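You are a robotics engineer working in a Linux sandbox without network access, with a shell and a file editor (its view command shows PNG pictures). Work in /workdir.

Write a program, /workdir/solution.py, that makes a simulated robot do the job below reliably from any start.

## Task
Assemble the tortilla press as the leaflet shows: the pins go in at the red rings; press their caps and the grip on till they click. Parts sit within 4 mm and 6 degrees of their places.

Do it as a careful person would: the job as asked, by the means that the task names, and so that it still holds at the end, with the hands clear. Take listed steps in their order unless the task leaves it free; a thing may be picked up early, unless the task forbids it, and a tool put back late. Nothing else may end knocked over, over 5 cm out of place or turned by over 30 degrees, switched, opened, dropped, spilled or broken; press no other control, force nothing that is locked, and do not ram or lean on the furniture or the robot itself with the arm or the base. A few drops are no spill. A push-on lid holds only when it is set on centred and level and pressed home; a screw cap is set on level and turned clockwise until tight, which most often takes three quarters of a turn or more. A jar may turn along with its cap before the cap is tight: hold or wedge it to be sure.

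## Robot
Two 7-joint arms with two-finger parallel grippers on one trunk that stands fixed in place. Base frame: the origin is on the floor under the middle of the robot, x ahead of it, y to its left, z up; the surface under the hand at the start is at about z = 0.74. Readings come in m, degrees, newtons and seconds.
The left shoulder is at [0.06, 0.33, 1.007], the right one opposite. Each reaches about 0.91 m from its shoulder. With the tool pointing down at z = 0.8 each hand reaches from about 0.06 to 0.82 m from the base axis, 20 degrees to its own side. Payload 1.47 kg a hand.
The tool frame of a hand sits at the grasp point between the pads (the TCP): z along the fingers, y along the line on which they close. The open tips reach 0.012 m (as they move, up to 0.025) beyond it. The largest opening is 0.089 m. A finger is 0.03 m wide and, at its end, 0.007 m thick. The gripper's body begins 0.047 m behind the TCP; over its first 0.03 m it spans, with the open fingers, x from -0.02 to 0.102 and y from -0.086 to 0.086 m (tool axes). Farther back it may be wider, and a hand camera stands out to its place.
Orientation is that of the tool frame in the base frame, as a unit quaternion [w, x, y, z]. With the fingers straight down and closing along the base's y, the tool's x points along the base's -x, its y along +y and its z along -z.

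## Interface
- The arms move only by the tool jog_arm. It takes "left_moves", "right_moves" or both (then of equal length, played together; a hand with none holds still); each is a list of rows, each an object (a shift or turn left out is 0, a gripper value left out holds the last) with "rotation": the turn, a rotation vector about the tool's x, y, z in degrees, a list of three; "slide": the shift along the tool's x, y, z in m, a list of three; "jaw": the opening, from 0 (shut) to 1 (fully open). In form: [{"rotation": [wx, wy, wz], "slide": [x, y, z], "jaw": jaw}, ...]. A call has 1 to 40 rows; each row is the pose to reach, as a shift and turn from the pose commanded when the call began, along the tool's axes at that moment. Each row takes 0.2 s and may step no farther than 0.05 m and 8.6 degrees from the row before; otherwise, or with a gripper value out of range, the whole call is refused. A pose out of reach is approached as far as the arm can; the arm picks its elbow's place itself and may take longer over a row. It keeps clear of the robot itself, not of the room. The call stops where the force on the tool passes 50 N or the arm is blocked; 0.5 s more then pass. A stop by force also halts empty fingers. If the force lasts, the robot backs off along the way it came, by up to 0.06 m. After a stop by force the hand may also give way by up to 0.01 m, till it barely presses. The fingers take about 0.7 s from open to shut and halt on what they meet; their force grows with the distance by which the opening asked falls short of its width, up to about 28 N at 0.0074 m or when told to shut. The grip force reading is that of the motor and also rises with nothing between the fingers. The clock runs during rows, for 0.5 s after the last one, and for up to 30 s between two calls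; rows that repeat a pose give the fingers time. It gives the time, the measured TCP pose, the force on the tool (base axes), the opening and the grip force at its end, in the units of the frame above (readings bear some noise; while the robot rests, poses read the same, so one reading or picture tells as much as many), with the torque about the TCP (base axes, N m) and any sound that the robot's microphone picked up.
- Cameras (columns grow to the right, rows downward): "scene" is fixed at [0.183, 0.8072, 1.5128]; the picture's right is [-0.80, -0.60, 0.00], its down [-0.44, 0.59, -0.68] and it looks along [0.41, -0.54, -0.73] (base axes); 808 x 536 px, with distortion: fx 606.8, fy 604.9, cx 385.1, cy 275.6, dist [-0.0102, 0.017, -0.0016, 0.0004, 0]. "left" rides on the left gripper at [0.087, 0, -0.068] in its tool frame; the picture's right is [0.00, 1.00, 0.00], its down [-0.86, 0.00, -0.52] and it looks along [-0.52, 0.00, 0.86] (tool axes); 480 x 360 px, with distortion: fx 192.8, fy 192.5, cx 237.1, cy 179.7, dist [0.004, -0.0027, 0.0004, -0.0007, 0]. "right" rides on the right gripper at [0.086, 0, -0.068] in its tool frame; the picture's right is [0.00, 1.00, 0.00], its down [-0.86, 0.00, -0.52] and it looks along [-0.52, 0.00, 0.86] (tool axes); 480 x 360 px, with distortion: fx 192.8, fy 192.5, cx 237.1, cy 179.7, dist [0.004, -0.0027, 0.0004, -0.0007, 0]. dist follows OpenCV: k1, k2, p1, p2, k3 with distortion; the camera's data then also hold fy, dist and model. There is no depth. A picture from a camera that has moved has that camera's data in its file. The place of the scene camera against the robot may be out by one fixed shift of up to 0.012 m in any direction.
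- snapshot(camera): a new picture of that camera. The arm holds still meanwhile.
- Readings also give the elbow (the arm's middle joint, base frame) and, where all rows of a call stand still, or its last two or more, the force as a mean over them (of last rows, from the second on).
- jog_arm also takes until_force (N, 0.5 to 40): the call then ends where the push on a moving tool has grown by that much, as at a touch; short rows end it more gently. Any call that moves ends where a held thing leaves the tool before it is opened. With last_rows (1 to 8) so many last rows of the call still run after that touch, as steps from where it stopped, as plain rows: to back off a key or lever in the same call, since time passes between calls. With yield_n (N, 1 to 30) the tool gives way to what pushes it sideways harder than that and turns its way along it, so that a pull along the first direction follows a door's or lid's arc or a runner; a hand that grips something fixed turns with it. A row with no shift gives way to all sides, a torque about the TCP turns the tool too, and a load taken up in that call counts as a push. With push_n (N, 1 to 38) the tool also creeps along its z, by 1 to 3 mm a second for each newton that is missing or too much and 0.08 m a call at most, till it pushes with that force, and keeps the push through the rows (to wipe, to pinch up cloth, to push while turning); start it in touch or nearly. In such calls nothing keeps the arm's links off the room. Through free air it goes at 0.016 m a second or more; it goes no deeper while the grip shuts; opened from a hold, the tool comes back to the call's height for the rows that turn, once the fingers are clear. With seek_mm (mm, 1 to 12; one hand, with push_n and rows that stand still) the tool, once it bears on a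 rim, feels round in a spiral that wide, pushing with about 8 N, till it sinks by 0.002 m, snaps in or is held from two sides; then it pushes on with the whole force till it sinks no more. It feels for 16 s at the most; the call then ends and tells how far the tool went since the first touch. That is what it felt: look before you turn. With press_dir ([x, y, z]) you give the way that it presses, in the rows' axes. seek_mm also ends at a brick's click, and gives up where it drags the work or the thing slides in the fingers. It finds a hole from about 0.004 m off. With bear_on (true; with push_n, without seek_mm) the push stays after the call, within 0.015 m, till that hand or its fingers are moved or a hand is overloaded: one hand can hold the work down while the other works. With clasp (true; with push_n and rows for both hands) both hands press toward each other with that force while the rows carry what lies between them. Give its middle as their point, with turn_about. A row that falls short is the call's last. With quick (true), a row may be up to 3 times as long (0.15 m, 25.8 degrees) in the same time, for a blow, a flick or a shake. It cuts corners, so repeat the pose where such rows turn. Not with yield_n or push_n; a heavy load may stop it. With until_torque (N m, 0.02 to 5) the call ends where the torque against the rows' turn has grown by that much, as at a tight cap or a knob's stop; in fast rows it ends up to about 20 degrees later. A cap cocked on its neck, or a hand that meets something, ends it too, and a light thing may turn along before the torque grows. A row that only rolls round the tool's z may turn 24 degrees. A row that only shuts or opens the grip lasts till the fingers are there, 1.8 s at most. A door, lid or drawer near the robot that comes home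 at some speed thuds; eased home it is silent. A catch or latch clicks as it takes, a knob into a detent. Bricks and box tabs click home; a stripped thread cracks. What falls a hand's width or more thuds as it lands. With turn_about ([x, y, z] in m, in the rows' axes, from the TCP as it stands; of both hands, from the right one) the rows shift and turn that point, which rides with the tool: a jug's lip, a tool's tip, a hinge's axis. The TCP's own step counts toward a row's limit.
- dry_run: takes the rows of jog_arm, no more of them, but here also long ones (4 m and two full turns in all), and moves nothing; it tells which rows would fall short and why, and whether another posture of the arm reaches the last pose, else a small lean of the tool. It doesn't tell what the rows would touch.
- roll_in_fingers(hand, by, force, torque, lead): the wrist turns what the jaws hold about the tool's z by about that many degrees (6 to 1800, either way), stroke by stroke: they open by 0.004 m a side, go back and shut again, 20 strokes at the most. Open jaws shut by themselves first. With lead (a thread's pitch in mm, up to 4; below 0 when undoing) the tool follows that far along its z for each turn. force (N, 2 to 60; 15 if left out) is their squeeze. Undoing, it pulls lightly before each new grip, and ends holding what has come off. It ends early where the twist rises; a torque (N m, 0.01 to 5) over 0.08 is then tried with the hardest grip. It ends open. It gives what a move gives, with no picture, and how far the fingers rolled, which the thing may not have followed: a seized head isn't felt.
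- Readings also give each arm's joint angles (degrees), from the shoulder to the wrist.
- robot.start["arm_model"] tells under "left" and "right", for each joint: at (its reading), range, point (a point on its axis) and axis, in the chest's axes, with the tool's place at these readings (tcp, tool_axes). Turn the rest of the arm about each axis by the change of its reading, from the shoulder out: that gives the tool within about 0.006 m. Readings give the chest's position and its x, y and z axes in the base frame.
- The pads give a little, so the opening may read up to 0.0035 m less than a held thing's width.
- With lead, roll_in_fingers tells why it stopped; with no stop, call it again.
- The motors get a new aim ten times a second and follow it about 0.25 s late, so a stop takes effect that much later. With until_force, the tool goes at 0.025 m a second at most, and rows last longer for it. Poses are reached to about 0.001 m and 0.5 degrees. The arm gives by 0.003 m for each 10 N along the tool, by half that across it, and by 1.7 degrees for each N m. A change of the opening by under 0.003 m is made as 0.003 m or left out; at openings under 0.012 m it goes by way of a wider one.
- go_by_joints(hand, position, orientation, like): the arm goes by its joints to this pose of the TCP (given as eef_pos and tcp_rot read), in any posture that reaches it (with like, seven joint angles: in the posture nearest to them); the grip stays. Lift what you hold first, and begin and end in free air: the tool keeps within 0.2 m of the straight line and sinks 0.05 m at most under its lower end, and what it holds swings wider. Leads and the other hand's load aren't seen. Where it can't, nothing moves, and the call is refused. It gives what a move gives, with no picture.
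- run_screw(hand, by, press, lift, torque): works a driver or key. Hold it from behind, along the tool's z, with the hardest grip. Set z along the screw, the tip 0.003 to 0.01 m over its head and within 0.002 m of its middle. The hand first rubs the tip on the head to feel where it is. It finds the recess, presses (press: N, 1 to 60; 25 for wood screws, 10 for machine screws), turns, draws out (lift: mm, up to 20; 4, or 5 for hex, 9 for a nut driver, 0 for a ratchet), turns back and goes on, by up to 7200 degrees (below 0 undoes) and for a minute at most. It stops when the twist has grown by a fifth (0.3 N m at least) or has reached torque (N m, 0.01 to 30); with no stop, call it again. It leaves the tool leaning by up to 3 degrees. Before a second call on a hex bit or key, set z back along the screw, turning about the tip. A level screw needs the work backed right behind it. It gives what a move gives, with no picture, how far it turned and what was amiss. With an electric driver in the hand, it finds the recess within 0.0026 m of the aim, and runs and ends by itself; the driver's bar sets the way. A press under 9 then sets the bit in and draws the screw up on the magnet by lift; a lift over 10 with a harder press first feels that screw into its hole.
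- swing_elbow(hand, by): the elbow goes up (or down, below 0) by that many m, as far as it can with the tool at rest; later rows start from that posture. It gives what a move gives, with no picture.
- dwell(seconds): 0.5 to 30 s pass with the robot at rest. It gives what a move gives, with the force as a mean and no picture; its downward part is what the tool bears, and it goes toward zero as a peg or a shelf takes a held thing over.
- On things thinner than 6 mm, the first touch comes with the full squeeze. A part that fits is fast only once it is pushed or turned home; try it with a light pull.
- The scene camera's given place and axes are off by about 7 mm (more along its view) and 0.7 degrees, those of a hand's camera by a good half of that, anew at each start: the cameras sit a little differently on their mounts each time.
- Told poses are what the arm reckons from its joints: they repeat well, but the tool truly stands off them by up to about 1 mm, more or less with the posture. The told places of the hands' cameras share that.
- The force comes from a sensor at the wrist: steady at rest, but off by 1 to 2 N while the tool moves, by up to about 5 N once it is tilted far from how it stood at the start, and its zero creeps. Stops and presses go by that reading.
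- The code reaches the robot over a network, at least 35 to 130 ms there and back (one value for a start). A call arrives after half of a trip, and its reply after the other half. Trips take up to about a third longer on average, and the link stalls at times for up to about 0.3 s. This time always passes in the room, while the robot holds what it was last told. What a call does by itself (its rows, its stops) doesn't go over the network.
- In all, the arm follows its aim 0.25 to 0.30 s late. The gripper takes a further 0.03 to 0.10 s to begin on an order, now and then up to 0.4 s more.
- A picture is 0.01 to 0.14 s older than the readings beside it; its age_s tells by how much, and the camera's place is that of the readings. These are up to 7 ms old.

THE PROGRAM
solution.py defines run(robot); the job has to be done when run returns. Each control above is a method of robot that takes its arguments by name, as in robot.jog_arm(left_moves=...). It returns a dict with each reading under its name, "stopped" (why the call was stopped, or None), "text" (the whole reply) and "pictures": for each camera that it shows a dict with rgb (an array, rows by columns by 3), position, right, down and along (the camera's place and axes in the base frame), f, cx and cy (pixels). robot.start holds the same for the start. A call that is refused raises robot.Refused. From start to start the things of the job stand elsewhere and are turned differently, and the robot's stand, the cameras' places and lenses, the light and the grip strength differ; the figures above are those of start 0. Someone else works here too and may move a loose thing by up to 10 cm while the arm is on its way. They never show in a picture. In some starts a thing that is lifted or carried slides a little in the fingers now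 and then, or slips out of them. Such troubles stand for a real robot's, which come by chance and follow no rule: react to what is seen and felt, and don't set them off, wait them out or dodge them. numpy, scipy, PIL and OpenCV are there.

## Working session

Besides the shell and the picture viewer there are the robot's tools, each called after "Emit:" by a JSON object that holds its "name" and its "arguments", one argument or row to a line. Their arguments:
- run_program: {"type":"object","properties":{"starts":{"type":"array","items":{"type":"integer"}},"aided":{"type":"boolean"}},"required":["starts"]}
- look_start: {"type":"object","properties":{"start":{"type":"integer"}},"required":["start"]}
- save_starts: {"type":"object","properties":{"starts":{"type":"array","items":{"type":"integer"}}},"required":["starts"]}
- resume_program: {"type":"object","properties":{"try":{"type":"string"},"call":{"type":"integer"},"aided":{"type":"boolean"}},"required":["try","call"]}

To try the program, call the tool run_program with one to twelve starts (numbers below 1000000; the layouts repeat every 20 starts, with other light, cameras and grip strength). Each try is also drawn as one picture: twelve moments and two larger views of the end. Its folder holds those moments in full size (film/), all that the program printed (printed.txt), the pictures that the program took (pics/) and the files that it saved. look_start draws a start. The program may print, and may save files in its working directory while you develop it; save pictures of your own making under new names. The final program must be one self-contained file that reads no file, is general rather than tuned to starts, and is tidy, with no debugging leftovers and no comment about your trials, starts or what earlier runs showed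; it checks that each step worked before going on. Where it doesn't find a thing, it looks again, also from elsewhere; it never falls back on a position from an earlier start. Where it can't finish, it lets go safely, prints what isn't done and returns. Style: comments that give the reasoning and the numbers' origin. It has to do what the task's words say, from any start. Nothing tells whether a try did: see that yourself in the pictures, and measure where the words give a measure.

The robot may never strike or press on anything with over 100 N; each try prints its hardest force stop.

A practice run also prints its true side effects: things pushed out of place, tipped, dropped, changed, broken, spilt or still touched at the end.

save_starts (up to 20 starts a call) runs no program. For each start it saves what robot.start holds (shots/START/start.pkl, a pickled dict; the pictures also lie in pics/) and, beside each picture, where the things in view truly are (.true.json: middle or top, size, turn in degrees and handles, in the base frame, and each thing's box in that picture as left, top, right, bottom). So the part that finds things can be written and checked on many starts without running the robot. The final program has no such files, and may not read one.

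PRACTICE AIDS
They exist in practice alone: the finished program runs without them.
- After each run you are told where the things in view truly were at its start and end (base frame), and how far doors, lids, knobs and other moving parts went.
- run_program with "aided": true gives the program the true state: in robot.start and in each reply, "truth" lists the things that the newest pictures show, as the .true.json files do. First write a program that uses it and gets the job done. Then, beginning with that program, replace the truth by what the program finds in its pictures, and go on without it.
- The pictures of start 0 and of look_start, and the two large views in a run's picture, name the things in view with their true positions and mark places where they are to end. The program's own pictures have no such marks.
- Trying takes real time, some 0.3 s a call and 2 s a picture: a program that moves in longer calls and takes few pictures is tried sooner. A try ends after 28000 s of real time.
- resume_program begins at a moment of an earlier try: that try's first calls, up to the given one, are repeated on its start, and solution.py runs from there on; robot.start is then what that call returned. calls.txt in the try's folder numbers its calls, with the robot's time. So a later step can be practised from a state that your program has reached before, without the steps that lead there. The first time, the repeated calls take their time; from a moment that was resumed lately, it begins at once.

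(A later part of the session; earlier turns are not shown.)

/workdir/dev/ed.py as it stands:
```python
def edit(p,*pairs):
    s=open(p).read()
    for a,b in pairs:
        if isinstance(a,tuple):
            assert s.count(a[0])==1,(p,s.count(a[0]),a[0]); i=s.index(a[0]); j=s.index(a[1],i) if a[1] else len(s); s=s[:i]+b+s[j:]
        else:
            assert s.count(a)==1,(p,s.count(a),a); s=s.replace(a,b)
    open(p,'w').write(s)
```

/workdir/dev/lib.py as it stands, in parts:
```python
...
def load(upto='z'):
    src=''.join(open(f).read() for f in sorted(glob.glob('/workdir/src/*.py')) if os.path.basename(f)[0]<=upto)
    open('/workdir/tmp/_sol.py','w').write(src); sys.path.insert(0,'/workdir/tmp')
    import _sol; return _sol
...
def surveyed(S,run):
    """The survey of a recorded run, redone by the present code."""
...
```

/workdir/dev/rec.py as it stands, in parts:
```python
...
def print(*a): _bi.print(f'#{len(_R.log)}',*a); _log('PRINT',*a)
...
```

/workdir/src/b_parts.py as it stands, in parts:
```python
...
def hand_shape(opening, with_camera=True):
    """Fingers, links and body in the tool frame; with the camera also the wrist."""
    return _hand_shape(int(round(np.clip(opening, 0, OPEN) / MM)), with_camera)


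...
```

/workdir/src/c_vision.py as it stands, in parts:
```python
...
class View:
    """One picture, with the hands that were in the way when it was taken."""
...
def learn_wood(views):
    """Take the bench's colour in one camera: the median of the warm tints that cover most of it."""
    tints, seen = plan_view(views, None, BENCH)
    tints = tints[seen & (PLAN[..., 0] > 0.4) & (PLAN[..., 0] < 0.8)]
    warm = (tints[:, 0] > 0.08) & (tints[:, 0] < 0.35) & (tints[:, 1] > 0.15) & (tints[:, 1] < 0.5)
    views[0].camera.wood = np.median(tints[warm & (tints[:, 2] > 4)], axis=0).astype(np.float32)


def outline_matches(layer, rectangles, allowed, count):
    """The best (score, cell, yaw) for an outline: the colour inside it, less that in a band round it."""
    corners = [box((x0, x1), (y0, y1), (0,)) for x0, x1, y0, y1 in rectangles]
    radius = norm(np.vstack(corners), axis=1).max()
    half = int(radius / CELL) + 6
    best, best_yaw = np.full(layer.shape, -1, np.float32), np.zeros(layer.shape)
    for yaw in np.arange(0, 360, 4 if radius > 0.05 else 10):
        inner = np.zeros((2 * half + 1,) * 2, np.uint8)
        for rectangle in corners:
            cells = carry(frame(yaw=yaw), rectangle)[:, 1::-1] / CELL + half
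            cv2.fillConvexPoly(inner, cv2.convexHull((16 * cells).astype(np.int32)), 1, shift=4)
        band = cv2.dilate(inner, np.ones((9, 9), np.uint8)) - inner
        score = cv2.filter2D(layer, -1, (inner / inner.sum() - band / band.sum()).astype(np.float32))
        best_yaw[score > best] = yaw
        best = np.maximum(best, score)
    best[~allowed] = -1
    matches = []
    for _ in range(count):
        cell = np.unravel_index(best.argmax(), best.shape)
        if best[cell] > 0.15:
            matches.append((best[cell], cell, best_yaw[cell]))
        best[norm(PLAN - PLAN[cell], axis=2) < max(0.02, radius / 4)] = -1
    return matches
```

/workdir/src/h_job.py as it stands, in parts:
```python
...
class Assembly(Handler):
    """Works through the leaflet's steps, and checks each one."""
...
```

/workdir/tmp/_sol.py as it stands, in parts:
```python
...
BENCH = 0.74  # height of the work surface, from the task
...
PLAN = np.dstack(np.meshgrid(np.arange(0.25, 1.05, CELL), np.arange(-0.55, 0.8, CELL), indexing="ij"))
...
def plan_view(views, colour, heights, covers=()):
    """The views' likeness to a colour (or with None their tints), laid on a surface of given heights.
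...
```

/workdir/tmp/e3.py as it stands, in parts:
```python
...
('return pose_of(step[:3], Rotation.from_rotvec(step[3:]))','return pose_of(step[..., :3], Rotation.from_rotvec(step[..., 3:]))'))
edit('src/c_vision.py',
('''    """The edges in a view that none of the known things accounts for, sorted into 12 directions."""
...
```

Emit:
{"name": "run_program", "arguments": {
  "starts": [80,81,82,83,84,85,86,87,88,89,90,91]
}}

```text
start 80: the program ran to its end; ended at 776 s after 350 calls; force stops 0; side effects: none; picture: runs/018_start80/film.png
truly, at the start (base frame, m): press base middle [0.634, 0.201, 0.796], turned -89.0 degrees; press lid middle [0.585, 0.478, 0.763], turned -24.0 degrees; press lever middle [0.733, 0.071, 0.754], turned -90.0 degrees; hinge pin middle [0.436, -0.091, 0.76], turned -94.0 degrees; hinge pin middle [0.49, -0.095, 0.76], turned -94.0 degrees; lever grip middle [0.673, 0.001, 0.752], turned -65.0 degrees; end cap middle [0.556, -0.02, 0.751], turned 39.0 degrees; end cap middle [0.538, -0.118, 0.751], turned -14.0 degrees; pin rest middle [0.463, -0.088, 0.75], turned -94.0 degrees
truly, at the end (base frame, m): press base middle [0.599, 0.205, 0.796], turned -86.0 degrees; press lid middle [0.619, 0.207, 0.793], turned -86.0 degrees; press lever middle [0.577, 0.204, 0.831], turned -86.0 degrees; hinge pin middle [0.483, 0.195, 0.83], turned -87.0 degrees; lever grip middle [0.695, 0.213, 0.831], turned -86.0 degrees; end cap middle [0.711, 0.266, 0.794], turned -176.0 degrees; end cap middle [0.48, 0.25, 0.83], turned -177.0 degrees; drip pan middle [0.575, 0.705, 0.752], turned 0.0 degrees; brass wing nut middle [0.435, 0.785, 0.75], turned -90.0 degrees; pressure knob middle [0.56, 0.795,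 0.779], turned -90.0 degrees; brass wing nut middle [0.495, 0.785, 0.75], turned -90.0 degrees; parts board middle [0.56, 0.855, 0.758], turned -90.0 degrees; lower bearing middle [0.435, 0.86, 0.753], turned -90.0 degrees; upper bearing middle [0.497, 0.86, 0.775], turned -90.0 degrees
#350 The press is assembled.
#350 calls 350 real 1079 cpu 31

start 81: the program ran to its end; ended at 849 s after 357 calls; force stops 0; side effects: none; picture: runs/018_start81/film.png
truly, at the start (base frame, m): press base middle [0.558, 0.111, 0.796], turned 83.0 degrees; press lid middle [0.643, 0.384, 0.763], turned -18.0 degrees; press lever middle [0.584, -0.052, 0.754], turned -89.0 degrees; hinge pin middle [0.467, -0.182, 0.76], turned -108.0 degrees; hinge pin middle [0.518, -0.199, 0.76], turned -108.0 degrees; lever grip middle [0.73, -0.128, 0.752], turned -93.0 degrees; end cap middle [0.657, -0.133, 0.751], turned 40.0 degrees; end cap middle [0.606, -0.226, 0.751], turned 29.0 degrees; pin rest middle [0.494, -0.186, 0.75], turned -108.0 degrees
truly, at the end (base frame, m): press base middle [0.559, 0.108, 0.796], turned 82.0 degrees; press lid middle [0.539, 0.11, 0.793], turned 82.0 degrees; press lever middle [0.581, 0.104, 0.831], turned 82.0 degrees; hinge pin middle [0.445, 0.125, 0.794], turned 81.0 degrees; hinge pin middle [0.675, 0.094, 0.83], turned 147.0 degrees; lever grip middle [0.464, 0.12, 0.831], turned 82.0 degrees; end cap middle [0.667, 0.04, 0.83], turned 172.0 degrees; end cap middle [0.438, 0.071, 0.794], turned -8.0 degrees; drip pan middle [0.575, 0.605, 0.752], turned 0.0 degrees; crank handle middle [0.675, 0.701, 0.752], turned 148.0 degrees; pin rest middle [0.494, -0.186, 0.75], turned -108.0 degrees
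#357 The press is assembled.
#357 calls 357 real 1150 cpu 33

start 82: the program ran to its end; ended at 847 s after 364 calls; force stops 0; side effects: none; picture: runs/018_start82/film.png
truly, at the start (base frame, m): press base middle [0.601, 0.152, 0.796], turned -96.0 degrees; press lid middle [0.651, 0.418, 0.763], turned 61.0 degrees; press lever middle [0.659, 0.005, 0.754], turned -90.0 degrees; hinge pin middle [0.507, -0.082, 0.76], turned -103.0 degrees; hinge pin middle [0.56, -0.094, 0.76], turned -103.0 degrees; lever grip middle [0.64, -0.1, 0.752], turned -63.0 degrees; end cap middle [0.703, -0.077, 0.751], turned 8.0 degrees; end cap middle [0.844, -0.135, 0.751], turned 21.0 degrees; pin rest middle [0.534, -0.083, 0.75], turned -103.0 degrees
truly, at the end (base frame, m): press base middle [0.602, 0.152, 0.796], turned -96.0 degrees; press lid middle [0.622, 0.151, 0.793], turned -96.0 degrees; press lever middle [0.577, 0.156, 0.831], turned -96.0 degrees; hinge pin middle [0.484, 0.164, 0.83], turned -97.0 degrees; hinge pin middle [0.716, 0.138, 0.794], turned -97.0 degrees; lever grip middle [0.695, 0.144, 0.831], turned -96.0 degrees; end cap middle [0.49, 0.218, 0.83], turned 166.0 degrees; end cap middle [0.723, 0.192, 0.794], turned 174.0 degrees; brass wing nut middle [0.485, 0.735, 0.75], turned -90.0 degrees; brass wing nut middle [0.545, 0.735, 0.75], turned -90.0 degrees; drip pan middle [0.625, 0.655, 0.752], turned 0.0 degrees; pressure knob middle [0.61, 0.745, 0.779], turned -90.0 degrees; lower bearing middle [0.485, 0.81, 0.753], turned -90.0 degrees; upper bearing middle [0.547, 0.81, 0.775], turned -90.0 degrees; parts board middle [0.61, 0.805, 0.758], turned -90.0 degrees
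#364 The press is assembled.
#364 calls 364 real 1125 cpu 40

start 83: the program ran to its end; ended at 870 s after 387 calls; force stops 0; side effects: none; picture: runs/018_start83/film.png
truly, at the start (base frame, m): press base middle [0.584, 0.074, 0.796], turned -91.0 degrees; press lid middle [0.586, 0.352, 0.763], turned -112.0 degrees; press lever middle [0.674, -0.118, 0.754], turned -94.0 degrees; hinge pin middle [0.475, -0.19, 0.76], turned -87.0 degrees; hinge pin middle [0.529, -0.188, 0.76], turned -87.0 degrees; lever grip middle [0.597, -0.058, 0.752], turned -82.0 degrees; end cap middle [0.704, -0.269, 0.751], turned 0.0 degrees; end cap middle [0.731, -0.208, 0.751], turned 40.0 degrees; pin rest middle [0.502, -0.184, 0.75], turned -87.0 degrees
truly, at the end (base frame, m): press base middle [0.584, 0.074, 0.796], turned -91.0 degrees; press lid middle [0.604, 0.074, 0.793], turned -91.0 degrees; press lever middle [0.562, 0.075, 0.831], turned -91.0 degrees; hinge pin middle [0.468, 0.075, 0.83], turned -92.0 degrees; lever grip middle [0.681, 0.072, 0.831], turned -91.0 degrees; end cap middle [0.469, 0.129, 0.83], turned 178.0 degrees; end cap middle [0.701, 0.125, 0.794], turned 179.0 degrees; brass wing nut middle [0.435, 0.635, 0.75], turned -90.0 degrees; pressure knob middle [0.56, 0.645, 0.779], turned -90.0 degrees; brass wing nut middle [0.495, 0.635, 0.75], turned -90.0 degrees; drip pan middle [0.575, 0.555, 0.752], turned 0.0 degrees; lower bearing middle [0.435, 0.71, 0.753], turned -90.0 degrees; upper bearing middle [0.497, 0.71, 0.775], turned -90.0 degrees; parts board middle [0.56, 0.705, 0.758], turned -90.0 degrees; coil spring middle [0.56, 0.715, 0.761], turned -90.0 degrees; lower bearing middle [0.435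, 0.78, 0.753], turned -90.0 degrees
#387 The press is assembled.
#387 calls 387 real 1190 cpu 32

start 84: the program ran to its end; ended at 842 s after 381 calls; force stops 0; side effects: none; picture: runs/018_start84/film.png
truly, at the start (base frame, m): press base middle [0.557, 0.158, 0.796], turned -86.0 degrees; press lid middle [0.584, 0.439, 0.763], turned -55.0 degrees; press lever middle [0.668, 0.005, 0.754], turned -94.0 degrees; hinge pin middle [0.454, -0.125, 0.76], turned -81.0 degrees; hinge pin middle [0.508, -0.116, 0.76], turned -81.0 degrees; lever grip middle [0.69, -0.084, 0.752], turned -110.0 degrees; end cap middle [0.604, -0.09, 0.751], turned 14.0 degrees; end cap middle [0.662, -0.193, 0.751], turned -16.0 degrees; pin rest middle [0.48, -0.116, 0.75], turned -81.0 degrees
truly, at the end (base frame, m): press base middle [0.558, 0.158, 0.796], turned -86.0 degrees; press lid middle [0.578, 0.16, 0.793], turned -86.0 degrees; press lever middle [0.533, 0.157, 0.831], turned -86.0 degrees; hinge pin middle [0.441, 0.148, 0.83], turned -8.0 degrees; hinge pin middle [0.674, 0.165, 0.794], turned -176.0 degrees; lever grip middle [0.652, 0.165, 0.831], turned -86.0 degrees; end cap middle [0.67, 0.219, 0.794], turned 5.0 degrees; end cap middle [0.437, 0.203, 0.83], turned -176.0 degrees; brass wing nut middle [0.435, 0.735, 0.75], turned -90.0 degrees; drip pan middle [0.575, 0.655, 0.752], turned 0.0 degrees; pressure knob middle [0.56, 0.745, 0.779], turned -90.0 degrees; brass wing nut middle [0.495, 0.735, 0.75], turned -90.0 degrees; lower bearing middle [0.435, 0.81, 0.753], turned -90.0 degrees; parts board middle [0.56, 0.805, 0.758], turned -90.0 degrees; upper bearing middle [0.497, 0.81, 0.775], turned -90.0 degrees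; coil spring middle [0.56, 0.815, 0.761], turned -90.0 degrees
#381 The press is assembled.
#381 calls 381 real 1176 cpu 31

start 85: the program ran to its end; ended at 896 s after 378 calls; force stops 0; side effects: none; picture: runs/018_start85/film.png
truly, at the start (base frame, m): press base middle [0.608, 0.303, 0.796], turned -80.0 degrees; press lid middle [0.574, 0.57, 0.763], turned 1.0 degrees; press lever middle [0.749, 0.113, 0.754], turned -94.0 degrees; hinge pin middle [0.498, 0.012, 0.76], turned -95.0 degrees; hinge pin middle [0.552, 0.008, 0.76], turned -95.0 degrees; lever grip middle [0.803, 0.012, 0.752], turned -114.0 degrees; end cap middle [0.645, 0.006, 0.751], turned 42.0 degrees; end cap middle [0.662, -0.075, 0.751], turned 3.0 degrees; pin rest middle [0.525, 0.015, 0.75], turned -95.0 degrees
truly, at the end (base frame, m): press base middle [0.595, 0.289, 0.796], turned -86.0 degrees; press lid middle [0.614, 0.291, 0.793], turned -86.0 degrees; press lever middle [0.572, 0.287, 0.831], turned -86.0 degrees; hinge pin middle [0.479, 0.279, 0.83], turned -87.0 degrees; lever grip middle [0.69, 0.295, 0.831], turned -86.0 degrees; end cap middle [0.475, 0.333, 0.83], turned 5.0 degrees; end cap middle [0.707, 0.349, 0.794], turned -177.0 degrees; brass wing nut middle [0.485, 0.835, 0.75], turned -90.0 degrees; drip pan middle [0.625, 0.755, 0.752], turned 0.0 degrees; brass wing nut middle [0.545, 0.835, 0.75], turned -90.0 degrees; pressure knob middle [0.61, 0.845, 0.779], turned -90.0 degrees
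#378 The press is assembled.
#378 calls 378 real 1232 cpu 53

start 86: the program ran to its end; ended at 836 s after 357 calls; force stops 0; side effects: none; picture: runs/018_start86/film.png
truly, at the start (base frame, m): press base middle [0.639, 0.146, 0.796], turned -86.0 degrees; press lid middle [0.626, 0.448, 0.763], turned 146.0 degrees; press lever middle [0.625, -0.001, 0.754], turned -86.0 degrees; hinge pin middle [0.528, -0.168, 0.76], turned -104.0 degrees; hinge pin middle [0.58, -0.181, 0.76], turned -104.0 degrees; lever grip middle [0.766, -0.111, 0.752], turned -84.0 degrees; end cap middle [0.583, -0.093, 0.751], turned 28.0 degrees; end cap middle [0.726, -0.171, 0.751], turned 13.0 degrees; pin rest middle [0.556, -0.17, 0.75], turned -104.0 degrees
truly, at the end (base frame, m): press base middle [0.64, 0.147, 0.796], turned -86.0 degrees; press lid middle [0.659, 0.149, 0.793], turned -86.0 degrees; press lever middle [0.618, 0.146, 0.831], turned -86.0 degrees; hinge pin middle [0.524, 0.137, 0.83], turned -174.0 degrees; lever grip middle [0.736, 0.154, 0.831], turned -86.0 degrees; end cap middle [0.52, 0.192, 0.83], turned 4.0 degrees; end cap middle [0.751, 0.207, 0.794], turned -176.0 degrees; brass wing nut middle [0.485, 0.735, 0.75], turned -90.0 degrees; brass wing nut middle [0.545, 0.735, 0.75], turned -90.0 degrees; drip pan middle [0.625, 0.655, 0.752], turned 0.0 degrees; pressure knob middle [0.61, 0.745, 0.779], turned -90.0 degrees; lower bearing middle [0.485, 0.81, 0.753], turned -90.0 degrees; upper bearing middle [0.547, 0.81, 0.775], turned -90.0 degrees; parts board middle [0.61, 0.805, 0.758], turned -90.0 degrees; coil spring middle [0.61, 0.815, 0.761], turned -90.0 degrees; lower bearing middle [0.485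, 0.88, 0.753], turned -90.0 degrees
#357 The press is assembled.
#357 calls 357 real 1099 cpu 30

start 87: the program ran to its end; ended at 955 s after 408 calls; force stops 0; side effects: none; picture: runs/018_start87/film.png
truly, at the start (base frame, m): press base middle [0.606, 0.204, 0.796], turned -94.0 degrees; press lid middle [0.627, 0.501, 0.763], turned -19.0 degrees; press lever middle [0.717, 0.041, 0.754], turned -80.0 degrees; hinge pin middle [0.479, -0.1, 0.76], turned -74.0 degrees; hinge pin middle [0.531, -0.086, 0.76], turned -74.0 degrees; lever grip middle [0.771, -0.044, 0.752], turned -87.0 degrees; end cap middle [0.606, -0.142, 0.751], turned -17.0 degrees; end cap middle [0.705, -0.144, 0.751], turned 9.0 degrees; pin rest middle [0.503, -0.088, 0.75], turned -74.0 degrees
truly, at the end (base frame, m): press base middle [0.608, 0.206, 0.796], turned -92.0 degrees; press lid middle [0.628, 0.207, 0.793], turned -92.0 degrees; press lever middle [0.585, 0.206, 0.831], turned -92.0 degrees; hinge pin middle [0.491, 0.208, 0.83], turned -93.0 degrees; hinge pin middle [0.724, 0.2, 0.794], turned 178.0 degrees; lever grip middle [0.703, 0.201, 0.831], turned -92.0 degrees; end cap middle [0.493, 0.263, 0.83], turned 175.0 degrees; end cap middle [0.726, 0.255, 0.794], turned 178.0 degrees; brass wing nut middle [0.485, 0.785, 0.75], turned -90.0 degrees; drip pan middle [0.625, 0.705, 0.752], turned 0.0 degrees; brass wing nut middle [0.545, 0.785, 0.75], turned -90.0 degrees; pressure knob middle [0.61, 0.795, 0.779], turned -90.0 degrees; lower bearing middle [0.485, 0.86, 0.753], turned -90.0 degrees; parts board middle [0.61, 0.855, 0.758], turned -90.0 degrees; upper bearing middle [0.547, 0.86, 0.775], turned -90.0 degrees
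#408 The press is assembled.
#408 calls 408 real 1282 cpu 31

start 88: the program ran to its end; ended at 893 s after 402 calls; force stops 0; side effects: none; picture: runs/018_start88/film.png
truly, at the start (base frame, m): press base middle [0.519, 0.132, 0.796], turned -178.0 degrees; press lid middle [0.538, 0.407, 0.763], turned -179.0 degrees; press lever middle [0.612, -0.051, 0.754], turned -94.0 degrees; hinge pin middle [0.422, -0.184, 0.76], turned -104.0 degrees; hinge pin middle [0.474, -0.197, 0.76], turned -104.0 degrees; lever grip middle [0.682, -0.136, 0.752], turned -107.0 degrees; end cap middle [0.596, -0.159, 0.751], turned 34.0 degrees; end cap middle [0.544, -0.206, 0.751], turned -21.0 degrees; pin rest middle [0.449, -0.185, 0.75], turned -104.0 degrees; tortilla press leaflet middle [0.808, 0.29, 0.873], turned -100.0 degrees
truly, at the end (base frame, m): press base middle [0.518, 0.132, 0.796], turned -178.0 degrees; press lid middle [0.52, 0.112, 0.793], turned -177.0 degrees; press lever middle [0.518, 0.154, 0.831], turned -178.0 degrees; hinge pin middle [0.512, 0.248, 0.83], turned 110.0 degrees; hinge pin middle [0.522, 0.016, 0.794], turned -179.0 degrees; lever grip middle [0.523, 0.036, 0.831], turned -178.0 degrees; end cap middle [0.566, 0.25, 0.83], turned -88.0 degrees; end cap middle [0.576, 0.019, 0.794], turned -87.0 degrees; pressure knob middle [0.56, 0.695, 0.779], turned -90.0 degrees; drip pan middle [0.575, 0.605, 0.752], turned 0.0 degrees; parts board middle [0.56, 0.755, 0.758], turned -90.0 degrees; crank handle middle [0.675, 0.701, 0.752], turned 148.0 degrees; pin rest middle [0.449, -0.185, 0.75], turned -104.0 degrees
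#402 The press is assembled.
#402 calls 402 real 1169 cpu 33

start 89: the program ran to its end; ended at 595 s after 298 calls; force stops 0; side effects: none; picture: runs/018_start89/film.png
truly, at the start (base frame, m): press base middle [0.599, 0.154, 0.796], turned -87.0 degrees; press lid middle [0.548, 0.435, 0.763], turned 154.0 degrees; press lever middle [0.528, 0.001, 0.754], turned -92.0 degrees; hinge pin middle [0.459, -0.168, 0.76], turned -80.0 degrees; hinge pin middle [0.512, -0.158, 0.76], turned -80.0 degrees; lever grip middle [0.642, -0.11, 0.752], turned -99.0 degrees; end cap middle [0.548, -0.054, 0.751], turned 33.0 degrees; end cap middle [0.657, -0.18, 0.751], turned 40.0 degrees; pin rest middle [0.485, -0.158, 0.75], turned -80.0 degrees
truly, at the end (base frame, m): press base middle [0.599, 0.154, 0.796], turned -87.0 degrees; press lid middle [0.548, 0.435, 0.763], turned 154.0 degrees; press lever middle [0.528, 0.001, 0.754], turned -92.0 degrees; hinge pin middle [0.459, -0.168, 0.76], turned -80.0 degrees; hinge pin middle [0.512, -0.158, 0.76], turned -80.0 degrees; lever grip middle [0.642, -0.11, 0.752], turned -99.0 degrees; end cap middle [0.548, -0.054, 0.751], turned 33.0 degrees; end cap middle [0.657, -0.18, 0.751], turned 40.0 degrees; drip pan middle [0.575, 0.655, 0.752], turned 0.0 degrees; pressure knob middle [0.56, 0.745, 0.779], turned -90.0 degrees; parts board middle [0.56, 0.805, 0.758], turned -90.0 degrees; crank handle middle [0.675, 0.751, 0.752], turned 148.0 degrees; pin rest middle [0.485, -0.158, 0.75], turned -80.0 degrees
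#74 lid: the base is not to be found
#99 lid: the base is not to be found
#148 lid: the base is not to be found
#172 lid: the base is not to be found
#197 lid: the base is not to be found
#246 lid: the base is not to be found
#270 lid: the base is not to be found
#295 lid: the base is not to be found
#298 Not done: lid, lid's pin, lid's pin's cap, lever, lever's pin, lever's pin's cap, grip
#298 calls 298 real 672 cpu 64

start 90: the program ran to its end; ended at 864 s after 378 calls; force stops 0; side effects: none; picture: runs/018_start90/film.png
truly, at the start (base frame, m): press base middle [0.611, 0.138, 0.796], turned -91.0 degrees; press lid middle [0.616, 0.41, 0.763], turned 130.0 degrees; press lever middle [0.636, -0.062, 0.754], turned -87.0 degrees; hinge pin middle [0.47, -0.19, 0.76], turned -103.0 degrees; hinge pin middle [0.522, -0.202, 0.76], turned -103.0 degrees; lever grip middle [0.597, -0.128, 0.752], turned -95.0 degrees; end cap middle [0.68, -0.166, 0.751], turned -3.0 degrees; end cap middle [0.781, -0.158, 0.751], turned 4.0 degrees; pin rest middle [0.497, -0.191, 0.75], turned -103.0 degrees
truly, at the end (base frame, m): press base middle [0.612, 0.138, 0.796], turned -90.0 degrees; press lid middle [0.631, 0.138, 0.793], turned -91.0 degrees; press lever middle [0.59, 0.139, 0.831], turned -91.0 degrees; hinge pin middle [0.728, 0.136, 0.794], turned -92.0 degrees; hinge pin middle [0.495, 0.137, 0.83], turned -92.0 degrees; lever grip middle [0.708, 0.137, 0.831], turned -91.0 degrees; end cap middle [0.729, 0.19, 0.794], turned 179.0 degrees; end cap middle [0.496, 0.192, 0.83], turned 177.0 degrees; brass wing nut middle [0.435, 0.685, 0.75], turned -90.0 degrees; pressure knob middle [0.56, 0.695, 0.779], turned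 -90.0 degrees; brass wing nut middle [0.495, 0.685, 0.75], turned -90.0 degrees; drip pan middle [0.575, 0.605, 0.752], turned 0.0 degrees; lower bearing middle [0.435, 0.76, 0.753], turned -90.0 degrees; parts board middle [0.56, 0.755, 0.758], turned -90.0 degrees; upper bearing middle [0.497, 0.76, 0.775], turned -90.0 degrees; coil spring middle [0.56, 0.765, 0.761], turned -90.0 degrees
#378 The press is assembled.
#378 calls 378 real 1125 cpu 32

start 91: the program ran to its end; ended at 925 s after 403 calls; force stops 0; side effects: none; picture: runs/018_start91/film.png
truly, at the start (base frame, m): press base middle [0.604, 0.168, 0.796], turned -83.0 degrees; press lid middle [0.581, 0.457, 0.763], turned 83.0 degrees; press lever middle [0.548, 0.002, 0.754], turned -98.0 degrees; hinge pin middle [0.468, -0.185, 0.76], turned -57.0 degrees; hinge pin middle [0.514, -0.156, 0.76], turned -57.0 degrees; lever grip middle [0.743, -0.078, 0.752], turned -56.0 degrees; end cap middle [0.642, -0.074, 0.751], turned 49.0 degrees; end cap middle [0.597, -0.178, 0.751], turned 9.0 degrees; pin rest middle [0.488, -0.166, 0.75], turned -57.0 degrees
truly, at the end (base frame, m): press base middle [0.607, 0.169, 0.796], turned -82.0 degrees; press lid middle [0.626, 0.173, 0.793], turned -82.0 degrees; press lever middle [0.582, 0.166, 0.831], turned -82.0 degrees; hinge pin middle [0.49, 0.151, 0.83], turned -28.0 degrees; lever grip middle [0.7, 0.184, 0.831], turned -82.0 degrees; end cap middle [0.483, 0.204, 0.83], turned -172.0 degrees; end cap middle [0.713, 0.238, 0.794], turned -172.0 degrees; brass wing nut middle [0.435, 0.735, 0.75], turned -90.0 degrees; drip pan middle [0.575, 0.655, 0.752], turned 0.0 degrees; pressure knob middle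 [0.56, 0.745, 0.779], turned -90.0 degrees; brass wing nut middle [0.495, 0.735, 0.75], turned -90.0 degrees; lower bearing middle [0.435, 0.81, 0.753], turned -90.0 degrees; parts board middle [0.56, 0.805, 0.758], turned -90.0 degrees; upper bearing middle [0.497, 0.81, 0.775], turned -90.0 degrees; coil spring middle [0.56, 0.815, 0.761], turned -90.0 degrees; crank handle middle [0.675, 0.751, 0.752], turned 148.0 degrees
#36 lid: the lid has moved
#403 The press is assembled.
#403 calls 403 real 1214 cpu 32
```

```bash
cd /workdir && head -70 runs/018_start89/log.txt | grep -v "jog\|dry" | cut -c1-170; ls runs/018_start89/pics | head -30; cat dev/show.py; cat dev/t11.py
```

```text
  # 3 t8 go_by_joints   R [398.6, -519.9, 999.8] -130/0 w88.9 F[0.2, 0.0, 0.1] el[0.03, -0.32, 1.3] 
  # 6 snap left
  # 9 snap left
  # 12 snap left
  # 15 t30 go_by_joints   L [399.7, 518.8, 1000.1] 130/0 w88.9 F[-0.1, 0.0, 0.0] el[0.03, 0.32, 1.3] 
  # 18 snap right
  # 21 snap right
  # 24 snap right
 STOCK
SURVEY base? lid? lever[514, 2, 740]/-92 grip[642, -111, 752]/171 pin[468, -216, 759]/100 pin[521, -206, 759]/100 cap[657, -180, 750]/119 cap[548, -53, 750]/114
STEP lid
  # 28 t74 go_by_joints   R [400.2, -520.1, 1001.1] -130/0 w88.9 F[0.1, -0.1, 0.2] el[0.03, -0.32, 1.3] 
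  # 31 snap left
  # 34 snap left
  # 37 snap left
  # 40 t95 go_by_joints   L [401.0, 519.8, 1000.8] 130/0 w88.9 F[0.0, 0.1, 0.3] el[0.03, 0.32, 1.3] 
  # 43 snap right
  # 46 snap right
  # 49 snap right
 STOCK
 LOCATE base
  # 52 t119 go_by_joints   R [400.5, -520.4, 1000.1] -130/0 w88.9 F[0.2, 0.0, 0.1] el[0.03, -0.32, 1.3] 
  # 55 snap left
  # 58 snap left
  # 61 snap left
  # 65 t142 go_by_joints   L [400.5, 520.5, 1000.0] 130/0 w88.9 F[-0.2, 0.2, 0.2] el[0.03, 0.32, 1.3] 
  # 68 snap right
  # 71 snap right
  # 74 snap right
PRINT lid: the base is not to be found
 LOCATE base
  # 78 t171 go_by_joints   R [400.0, -520.8, 999.1] -130/0 w88.9 F[0.1, -0.1, 0.0] el[0.03, -0.32, 1.3] 
  # 81 snap left
  # 84 snap left
  # 87 snap left
  # 90 t192 go_by_joints   L [399.8, 518.5, 999.9] 130/0 w88.9 F[-0.1, 0.4, 0.3] el[0.03, 0.32, 1.3] 
  # 93 snap right
000_left.json
000_left.png
000_right.json
000_right.png
000_scene.json
000_scene.png
008_left.json
008_left.png
011_left.json
011_left.png
015_left.json
015_left.png
023_right.json
023_right.png
026_right.json
026_right.png
030_right.json
030_right.png
040_left.json
040_left.png
043_left.json
043_left.png
047_left.json
047_left.png
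055_right.json
055_right.png
058_right.json
058_right.png
062_right.json
062_right.png
# show.py run_dir scale cols n[@x0,y0,x1,y1] ... : snapshots by call number, with the fits made on them
import sys; sys.path.insert(0,'dev')
from lib import *
S=load('h'); globals().update({k:v for k,v in vars(S).items() if not k.startswith('__')})
d=sys.argv[1]; sc=float(sys.argv[2]); cols=int(sys.argv[3]); s,log=rec(d); fits=pickle.load(open(d+'/fits.pkl','rb')); w=World(); shapes={p.name:p.shape for p in w.parts+[w.rest]}
ims=[]
for a in sys.argv[4:]:
    raw=a.endswith('r'); a=a.rstrip('r'); n=int(a.split('@')[0]); name,k,r=log[n-1]; c=k['camera']
    last=[x[2] for x in log[:n] if x[0]=='jog_arm'][-1]; cam=Camera(); v=View(r['pictures'][c],cam,last[c+'_width']); th={}
    v.image=r['pictures'][c]['rgb'].astype(np.float32)
    for m,ns,offs,pn,score,T,g in fits:
        if n in ns and m<=n+0:
            cam.offset=offs[ns.index(n)]
            if pn not in th or score>th[pn][0]-0.08*0: th[pn]=(score,T)
    im=overlay(S,v,[] if raw else [(shapes[p],T) for p,(q,T) in th.items()],sc)
    if '@' in a: x0,y0,x1,y1=(int(float(q)*sc) for q in a.split('@')[1].split(',')); im=im[y0:y1,x0:x1].copy()
    cv2.putText(im,f'{n} '+' '.join(f'{p} {q:.2f}' for p,(q,T) in th.items()),(4,14),0,0.5,(0,255,0),1); ims.append(im)
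h=max(i.shape[0] for i in ims); wd=max(i.shape[1] for i in ims)
ims=[np.pad(i,((0,h-i.shape[0]),(0,wd-i.shape[1]),(0,0))) for i in ims]; ims+=[ims[0]*0]*(-len(ims)%cols)
cv2.imwrite('tmp/a.png',np.vstack([np.hstack(ims[k:k+cols]) for k in range(0,len(ims),cols)]))
# survey regression
import os; os.environ['OMP_NUM_THREADS']=os.environ['OPENBLAS_NUM_THREADS']='1'
import sys; sys.path.insert(0,'dev')
from lib import *
S=load('h'); cv2.setNumThreads(1)
def one(run):
    i=int(run.split('start')[1]); t=time.time(); job,views=surveyed(S,run); w=job.world
    sc=[w.best_fit(p,[p.pose],views)[0] if p.pose is not None else 0 for p in w.parts]
    e=errors(S,w,i).split(' '); bad=[x for x in e if '!!' in x or 'MISS' in x]
    pickle.dump(dict(poses=[p.pose for p in w.parts+[w.rest]],cams={h:(c.offset,c.wood) for h,c in job.cameras.items()}),open(f'tmp/svres_{run}.pkl','wb'))
    return f'{run} {time.time()-t:.0f}s '+' '.join(f'{x*100:.0f}' for x in sc)+f' room{len(w.room)} '+' '.join(bad)
if __name__=='__main__':
    import multiprocessing as mp
    runs=sorted({os.path.basename(os.path.dirname(f)) for a in sys.argv[1:] for f in glob.glob(f'runs/{a}*/rec.pkl')})
    with mp.Pool(2) as p:
        for r in p.imap(one,runs): print(r,flush=True)
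```

```bash
cd /workdir && python dev/show.py runs/018_start89 1 3 6r 9r 12r 18r 21r 24r
```

```text
(no output)
```

View /workdir/tmp/a.png

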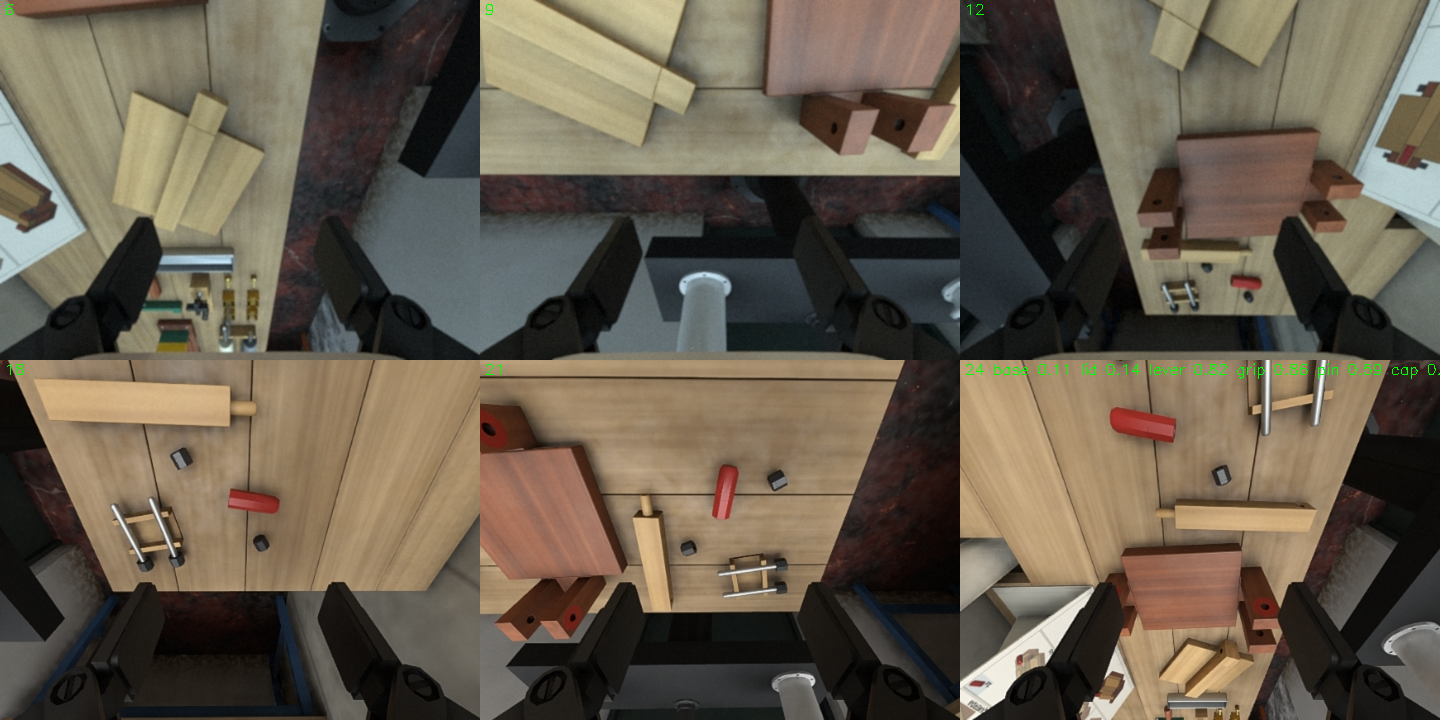

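```bash
cd /workdir && cat > dev/t44.py <<'E'
import sys; sys.path.insert(0,'dev')
from lib import *
S=load('h')
for d in sorted(glob.glob('runs/01[1258]_*/state0.pkl')):
    st=pickle.load(open(d,'rb')); print(d[5:16],*[np.round(w,2) for o,w in st['cams'].values()],len(st['room']),int((st['inland']>0).sum()))
E
python dev/t44.py | sort -k2 | awk 'NR<8||NR>42'; python dev/t44.py | grep start89
python - <<'E'
import sys; sys.path.insert(0,'dev')
from lib import *
S=load('h')
job,views=surveyed(S,'018_start89')
for c in job.cameras.values():
    vs=[v for v in views if v.camera is c]
    t,seen=S.plan_view(vs,None,S.BENCH); t=t[seen&(S.PLAN[...,0]>0.4)&(S.PLAN[...,0]<0.8)]
    H,xe,ye=np.histogram2d(t[t[:,2]>4,0],t[t[:,2]>4,1],bins=[np.arange(-0.1,0.45,0.04),np.arange(-0.1,0.6,0.05)])
    print(c.wood); print((H/10).astype(int))
E
```

```text
018_start80 [0.11 0.24 4.97] [0.18 0.27 4.94] 3 80481
011_start49 [0.12 0.19 4.92] [0.14 0.23 5.09] 3 81610
012_start54 [0.14 0.19 5.09] [0.17 0.21 5.  ] 3 85571
018_start90 [0.14 0.26 4.88] [0.22 0.33 4.99] 3 92465
011_start46 [0.15 0.25 5.1 ] [0.15 0.21 5.15] 3 84428
015_start73 [0.16 0.24 5.03] [0.16 0.21 5.11] 3 83611
012_start52 [0.16 0.25 4.82] [0.2  0.31 4.91] 3 89715
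018_start89 [0.23 0.21 4.58] [0.16 0.25 4.93] 3 35129
015_start78 [0.23 0.29 4.89] [0.21 0.28 5.1 ] 3 83035
012_start57 [0.23 0.31 4.81] [0.21 0.3  5.04] 3 87240
012_start55 [0.23 0.36 4.69] [0.18 0.28 5.  ] 3 84867
015_start70 [0.25 0.31 5.02] [0.25 0.3  4.88] 3 88678
018_start82 [0.25 0.34 4.92] [0.23 0.36 5.01] 3 86048
018_start89 [0.23 0.21 4.58] [0.16 0.25 4.93] 3 35129
[0.23320195 0.2126613  4.580923  ]
[[   0   49   58    5    0    0    0    0    0    0    0    0    0]
 [   0    0   16   44   10    0    0    0    0    0    0    0    0]
 [   0    0    0   18  203  283    5    2    2    0    1    0    0]
 [   0    0    0    0  129 2188  871  331    4    1    0    0    0]
 [   0    0    1    0   11   48   73  136   15    0    0    0    0]
 [   0    0   21    5   11   32   10   11   25   11    0    0    0]
 [   0    0    6  111   11   15    9    1    9   24    5    0    0]
 [   0    0    0  125   97    8   11    3    1   14    8    0    0]
 [   0    0    0    6  182   31    9    5    0    1    0    0    0]
 [   0    0    0    0   30  118   29    6    1    0    0    0    0]
 [   0    0    0    0    0   11   45   19    1    0    0    0    0]
 [   0    0    0    0    0    1    3    7    7    0    0    0    0]
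 [   0    0    0    0    0    0    0    2    8    0    0    0    0]]
[0.16363558 0.24883223 4.9346523 ]
[[   0    0    0    0    0    0    0    0    0    0    0    0    0]
 [   0    0    0    0    0    0    0    0    0    0    0    0    0]
 [   0    0    6   14    0    0    0    0    0    0    0    0    0]
 [   0    0    4  131    1    0    0    0    0    0    0    0    0]
 [   0    0    1   15   37    1    0    0    0    0    0    0    0]
 [   0    0    2    3    9   89   37    0    0    0    0    0    0]
 [   0    0    0    3    0   65 1532 1045  234    0    0    0    0]
 [   0    0    0    3    0    5   46   94  191   34    0    0    0]
 [   0    0    0    2    1    9   18   11   16   44   15    0    0]
 [   0    0    0    0    3    7   26   12   11    5   33   38    3]
 [   0    0    0    0    2  219   10   16   12    0    0   18   16]
 [   0    0    0    0    0  161  152   11   53    1    0    0    8]
 [   0    0    0    0    0    2  122   42   15    2    0    0    0]]
```

```bash
cd /workdir && cat > tmp/e1.py <<'E'
import sys; sys.path.insert(0,'dev')
from ed import edit
edit('src/c_vision.py',
(('    """Take the bench\'s colour in one camera','\n\ndef outline_matches'),
'''    """Take the bench's colour in one camera, whatever its cast: the median round the tint that covers most of it."""
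    tints, seen = plan_view(views, None, BENCH)
    tints = tints[seen & (PLAN[..., 0] > 0.4) & (PLAN[..., 0] < 0.8) & (tints[..., 2] > 4)]
    steps = np.arange(-0.3, 0.8, 0.02)
    counts = cv2.GaussianBlur(np.histogram2d(*tints[:, :2].T, steps)[0], (0, 0), 2)
    commonest = steps[list(np.unravel_index(counts.argmax(), counts.shape))]
    alike = (np.abs(tints[:, :2] - commonest) < (0.1, 0.14)).all(1)
    views[0].camera.wood = np.median(tints[alike], axis=0).astype(np.float32)
'''))
E
python tmp/e1.py; grep -n -A14 "^def learn_wood" src/c_vision.py; cat > dev/t45.py <<'E'
import os; os.environ['OMP_NUM_THREADS']=os.environ['OPENBLAS_NUM_THREADS']='1'
import sys; sys.path.insert(0,'dev')
from lib import *
S=load('h')
for f in sorted(glob.glob('tmp/sv_*.pkl')):
    run=f[7:-4]
    if not os.path.exists(f'runs/{run}/state0.pkl'): continue
    s,shots=pickle.load(open(f,'rb')); st=pickle.load(open(f'runs/{run}/state0.pkl','rb'))
    class R: start=s
    job=S.Assembly(R); views=[S.View(p,job.cameras[c],.089,(S.hand_shape(.089),T)) for c,p,T in shots]; o=''
    for h,c in job.cameras.items():
        S.learn_wood([job.latest[h]]); a=c.wood; S.learn_wood([job.latest[h]]+[v for v in views if v.camera is c]); b=c.wood; old=st['cams'][h][1]
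        if abs(a-b)[:2].max()>0.04 or abs(a-b)[2]>0.2 or abs(b-old).max()>0.015: o+=f' {h} single {a.round(2)} all {b.round(2)} old {old.round(2)}'
    print(run,o)
E
python dev/t45.py | awk '{n++} NF>1{print} END{print n}'
```

```text
434:def learn_wood(views):
435-    """Take the bench's colour in one camera, whatever its cast: the median round the tint that covers most of it."""
436-    tints, seen = plan_view(views, None, BENCH)
437-    tints = tints[seen & (PLAN[..., 0] > 0.4) & (PLAN[..., 0] < 0.8) & (tints[..., 2] > 4)]
438-    steps = np.arange(-0.3, 0.8, 0.02)
439-    counts = cv2.GaussianBlur(np.histogram2d(*tints[:, :2].T, steps)[0], (0, 0), 2)
440-    commonest = steps[list(np.unravel_index(counts.argmax(), counts.shape))]
441-    alike = (np.abs(tints[:, :2] - commonest) < (0.1, 0.14)).all(1)
442-    views[0].camera.wood = np.median(tints[alike], axis=0).astype(np.float32)
443-
444-
445-def outline_matches(layer, rectangles, allowed, count):
446-    """The best (score, cell, yaw) for an outline: the colour inside it, less that in a band round it."""
447-    corners = [box((x0, x1), (y0, y1), (0,)) for x0, x1, y0, y1 in rectangles]
448-    radius = norm(np.vstack(corners), axis=1).max()
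010_start21  left single [0.18 0.27 4.93] all [0.17 0.27 4.94] old [0.17 0.27 4.92]
010_start22  right single [0.15 0.21 5.1 ] all [0.14 0.2  5.02] old [0.15 0.21 5.01]
010_start28  left single [0.19 0.3  5.15] all [0.19 0.3  5.08] old [0.19 0.3  5.07] right single [0.2  0.3  5.01] all [0.19 0.29 4.96] old [0.2  0.29 4.94]
010_start30  left single [0.17 0.25 4.68] all [0.16 0.24 4.71] old [0.16 0.24 4.7 ] right single [0.14 0.24 4.97] all [0.14 0.23 4.98] old [0.14 0.23 4.95]
011_start42  left single [0.17 0.28 4.95] all [0.17 0.27 4.99] old [0.17 0.27 4.97] right single [0.19 0.3  5.01] all [0.19 0.29 4.87] old [0.19 0.29 4.85]
011_start43  right single [0.13 0.22 4.97] all [0.13 0.22 5.  ] old [0.13 0.22 4.98]
011_start44  left single [0.18 0.25 5.05] all [0.18 0.25 4.96] old [0.18 0.25 4.94]
011_start45  left single [0.21 0.3  5.06] all [0.2  0.29 5.01] old [0.21 0.29 5.  ]
011_start46  left single [0.15 0.26 5.16] all [0.15 0.25 5.12] old [0.15 0.25 5.1 ] right single [0.15 0.22 5.11] all [0.15 0.21 5.16] old [0.15 0.21 5.15]
011_start48  right single [0.16 0.25 5.03] all [0.15 0.24 4.98] old [0.16 0.24 4.94]
011_start49  right single [0.14 0.24 5.17] all [0.14 0.23 5.12] old [0.14 0.23 5.09]
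011_start51  right single [0.18 0.27 4.94] all [0.18 0.25 4.99] old [0.18 0.25 4.96]
012_start52  left single [0.16 0.26 4.86] all [0.16 0.25 4.84] old [0.16 0.25 4.82]
012_start53  right single [0.15 0.26 5.04] all [0.15 0.25 5.03] old [0.15 0.25 5.01]
012_start55  right single [0.18 0.28 5.02] all [0.18 0.28 5.02] old [0.18 0.28 5.  ]
012_start59  right single [0.15 0.25 4.97] all [0.15 0.24 4.99] old [0.15 0.24 4.95]
012_start62  right single [0.14 0.24 5.04] all [0.13 0.23 5.04] old [0.14 0.23 5.01]
012_start64  right single [0.14 0.25 5.08] all [0.14 0.24 5.03] old [0.14 0.24 5.01]
012_start67  left single [0.19 0.28 4.91] all [0.19 0.27 4.87] old [0.19 0.27 4.84] right single [0.13 0.27 5.21] all [0.13 0.26 5.06] old [0.14 0.26 5.03]
018_start89  left single [0.04 0.19 4.99] all [0.04 0.19 4.98] old [0.23 0.21 4.58] right single [0.16 0.25 4.98] all [0.16 0.25 4.95] old [0.16 0.25 4.93]
33
```

Emit:
{"name": "save_starts", "arguments": {
  "starts": [1000,1001,1002,1003,1004,1005,1006,1007,1008,1009,1010,1011,1012,1013,1014,1015,1016,1017,1018,1019]
}}

```text
shots/1000: start.pkl, pics/000_scene.true.json, pics/000_right.true.json, pics/000_left.true.json
shots/1001: start.pkl, pics/000_scene.true.json, pics/000_right.true.json, pics/000_left.true.json
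shots/1002: start.pkl, pics/000_scene.true.json, pics/000_right.true.json, pics/000_left.true.json
shots/1003: start.pkl, pics/000_scene.true.json, pics/000_right.true.json, pics/000_left.true.json
shots/1004: start.pkl, pics/000_scene.true.json, pics/000_right.true.json, pics/000_left.true.json
shots/1005: start.pkl, pics/000_scene.true.json, pics/000_right.true.json, pics/000_left.true.json
shots/1006: start.pkl, pics/000_scene.true.json, pics/000_right.true.json, pics/000_left.true.json
shots/1007: start.pkl, pics/000_scene.true.json, pics/000_right.true.json, pics/000_left.true.json
shots/1008: start.pkl, pics/000_scene.true.json, pics/000_right.true.json, pics/000_left.true.json
shots/1009: start.pkl, pics/000_scene.true.json, pics/000_right.true.json, pics/000_left.true.json
shots/1010: start.pkl, pics/000_scene.true.json, pics/000_right.true.json, pics/000_left.true.json
shots/1011: start.pkl, pics/000_scene.true.json, pics/000_right.true.json, pics/000_left.true.json
shots/1012: start.pkl, pics/000_scene.true.json, pics/000_right.true.json, pics/000_left.true.json
shots/1013: start.pkl, pics/000_scene.true.json, pics/000_right.true.json, pics/000_left.true.json
shots/1014: start.pkl, pics/000_scene.true.json, pics/000_right.true.json, pics/000_left.true.json
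shots/1015: start.pkl, pics/000_scene.true.json, pics/000_right.true.json, pics/000_left.true.json
shots/1016: start.pkl, pics/000_scene.true.json, pics/000_right.true.json, pics/000_left.true.json
shots/1017: start.pkl, pics/000_scene.true.json, pics/000_right.true.json, pics/000_left.true.json
shots/1018: start.pkl, pics/000_scene.true.json, pics/000_right.true.json, pics/000_left.true.json
shots/1019: start.pkl, pics/000_scene.true.json, pics/000_right.true.json, pics/000_left.true.json
```

Emit:
{"name": "save_starts", "arguments": {
  "starts": [1020,1021,1022,1023,1024,1025,1026,1027,1028,1029,1030,1031,1032,1033,1034,1035,1036,1037,1038,1039]
}}

```text
shots/1020: start.pkl, pics/000_scene.true.json, pics/000_right.true.json, pics/000_left.true.json
shots/1021: start.pkl, pics/000_scene.true.json, pics/000_right.true.json, pics/000_left.true.json
shots/1022: start.pkl, pics/000_scene.true.json, pics/000_right.true.json, pics/000_left.true.json
shots/1023: start.pkl, pics/000_scene.true.json, pics/000_right.true.json, pics/000_left.true.json
shots/1024: start.pkl, pics/000_scene.true.json, pics/000_right.true.json, pics/000_left.true.json
shots/1025: start.pkl, pics/000_scene.true.json, pics/000_right.true.json, pics/000_left.true.json
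shots/1026: start.pkl, pics/000_scene.true.json, pics/000_right.true.json, pics/000_left.true.json
shots/1027: start.pkl, pics/000_scene.true.json, pics/000_right.true.json, pics/000_left.true.json
shots/1028: start.pkl, pics/000_scene.true.json, pics/000_right.true.json, pics/000_left.true.json
shots/1029: start.pkl, pics/000_scene.true.json, pics/000_right.true.json, pics/000_left.true.json
shots/1030: start.pkl, pics/000_scene.true.json, pics/000_right.true.json, pics/000_left.true.json
shots/1031: start.pkl, pics/000_scene.true.json, pics/000_right.true.json, pics/000_left.true.json
shots/1032: start.pkl, pics/000_scene.true.json, pics/000_right.true.json, pics/000_left.true.json
shots/1033: start.pkl, pics/000_scene.true.json, pics/000_right.true.json, pics/000_left.true.json
shots/1034: start.pkl, pics/000_scene.true.json, pics/000_right.true.json, pics/000_left.true.json
shots/1035: start.pkl, pics/000_scene.true.json, pics/000_right.true.json, pics/000_left.true.json
shots/1036: start.pkl, pics/000_scene.true.json, pics/000_right.true.json, pics/000_left.true.json
shots/1037: start.pkl, pics/000_scene.true.json, pics/000_right.true.json, pics/000_left.true.json
shots/1038: start.pkl, pics/000_scene.true.json, pics/000_right.true.json, pics/000_left.true.json
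shots/1039: start.pkl, pics/000_scene.true.json, pics/000_right.true.json, pics/000_left.true.json
```

Emit:
{"name": "save_starts", "arguments": {
  "starts": [1040,1041,1042,1043,1044,1045,1046,1047,1048,1049,1050,1051,1052,1053,1054,1055,1056,1057,1058,1059]
}}

```text
shots/1040: start.pkl, pics/000_scene.true.json, pics/000_right.true.json, pics/000_left.true.json
shots/1041: start.pkl, pics/000_scene.true.json, pics/000_right.true.json, pics/000_left.true.json
shots/1042: start.pkl, pics/000_scene.true.json, pics/000_right.true.json, pics/000_left.true.json
shots/1043: start.pkl, pics/000_scene.true.json, pics/000_right.true.json, pics/000_left.true.json
shots/1044: start.pkl, pics/000_scene.true.json, pics/000_right.true.json, pics/000_left.true.json
shots/1045: start.pkl, pics/000_scene.true.json, pics/000_right.true.json, pics/000_left.true.json
shots/1046: start.pkl, pics/000_scene.true.json, pics/000_right.true.json, pics/000_left.true.json
shots/1047: start.pkl, pics/000_scene.true.json, pics/000_right.true.json, pics/000_left.true.json
shots/1048: start.pkl, pics/000_scene.true.json, pics/000_right.true.json, pics/000_left.true.json
shots/1049: start.pkl, pics/000_scene.true.json, pics/000_right.true.json, pics/000_left.true.json
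shots/1050: start.pkl, pics/000_scene.true.json, pics/000_right.true.json, pics/000_left.true.json
shots/1051: start.pkl, pics/000_scene.true.json, pics/000_right.true.json, pics/000_left.true.json
shots/1052: start.pkl, pics/000_scene.true.json, pics/000_right.true.json, pics/000_left.true.json
shots/1053: start.pkl, pics/000_scene.true.json, pics/000_right.true.json, pics/000_left.true.json
shots/1054: start.pkl, pics/000_scene.true.json, pics/000_right.true.json, pics/000_left.true.json
shots/1055: start.pkl, pics/000_scene.true.json, pics/000_right.true.json, pics/000_left.true.json
shots/1056: start.pkl, pics/000_scene.true.json, pics/000_right.true.json, pics/000_left.true.json
shots/1057: start.pkl, pics/000_scene.true.json, pics/000_right.true.json, pics/000_left.true.json
shots/1058: start.pkl, pics/000_scene.true.json, pics/000_right.true.json, pics/000_left.true.json
shots/1059: start.pkl, pics/000_scene.true.json, pics/000_right.true.json, pics/000_left.true.json
```

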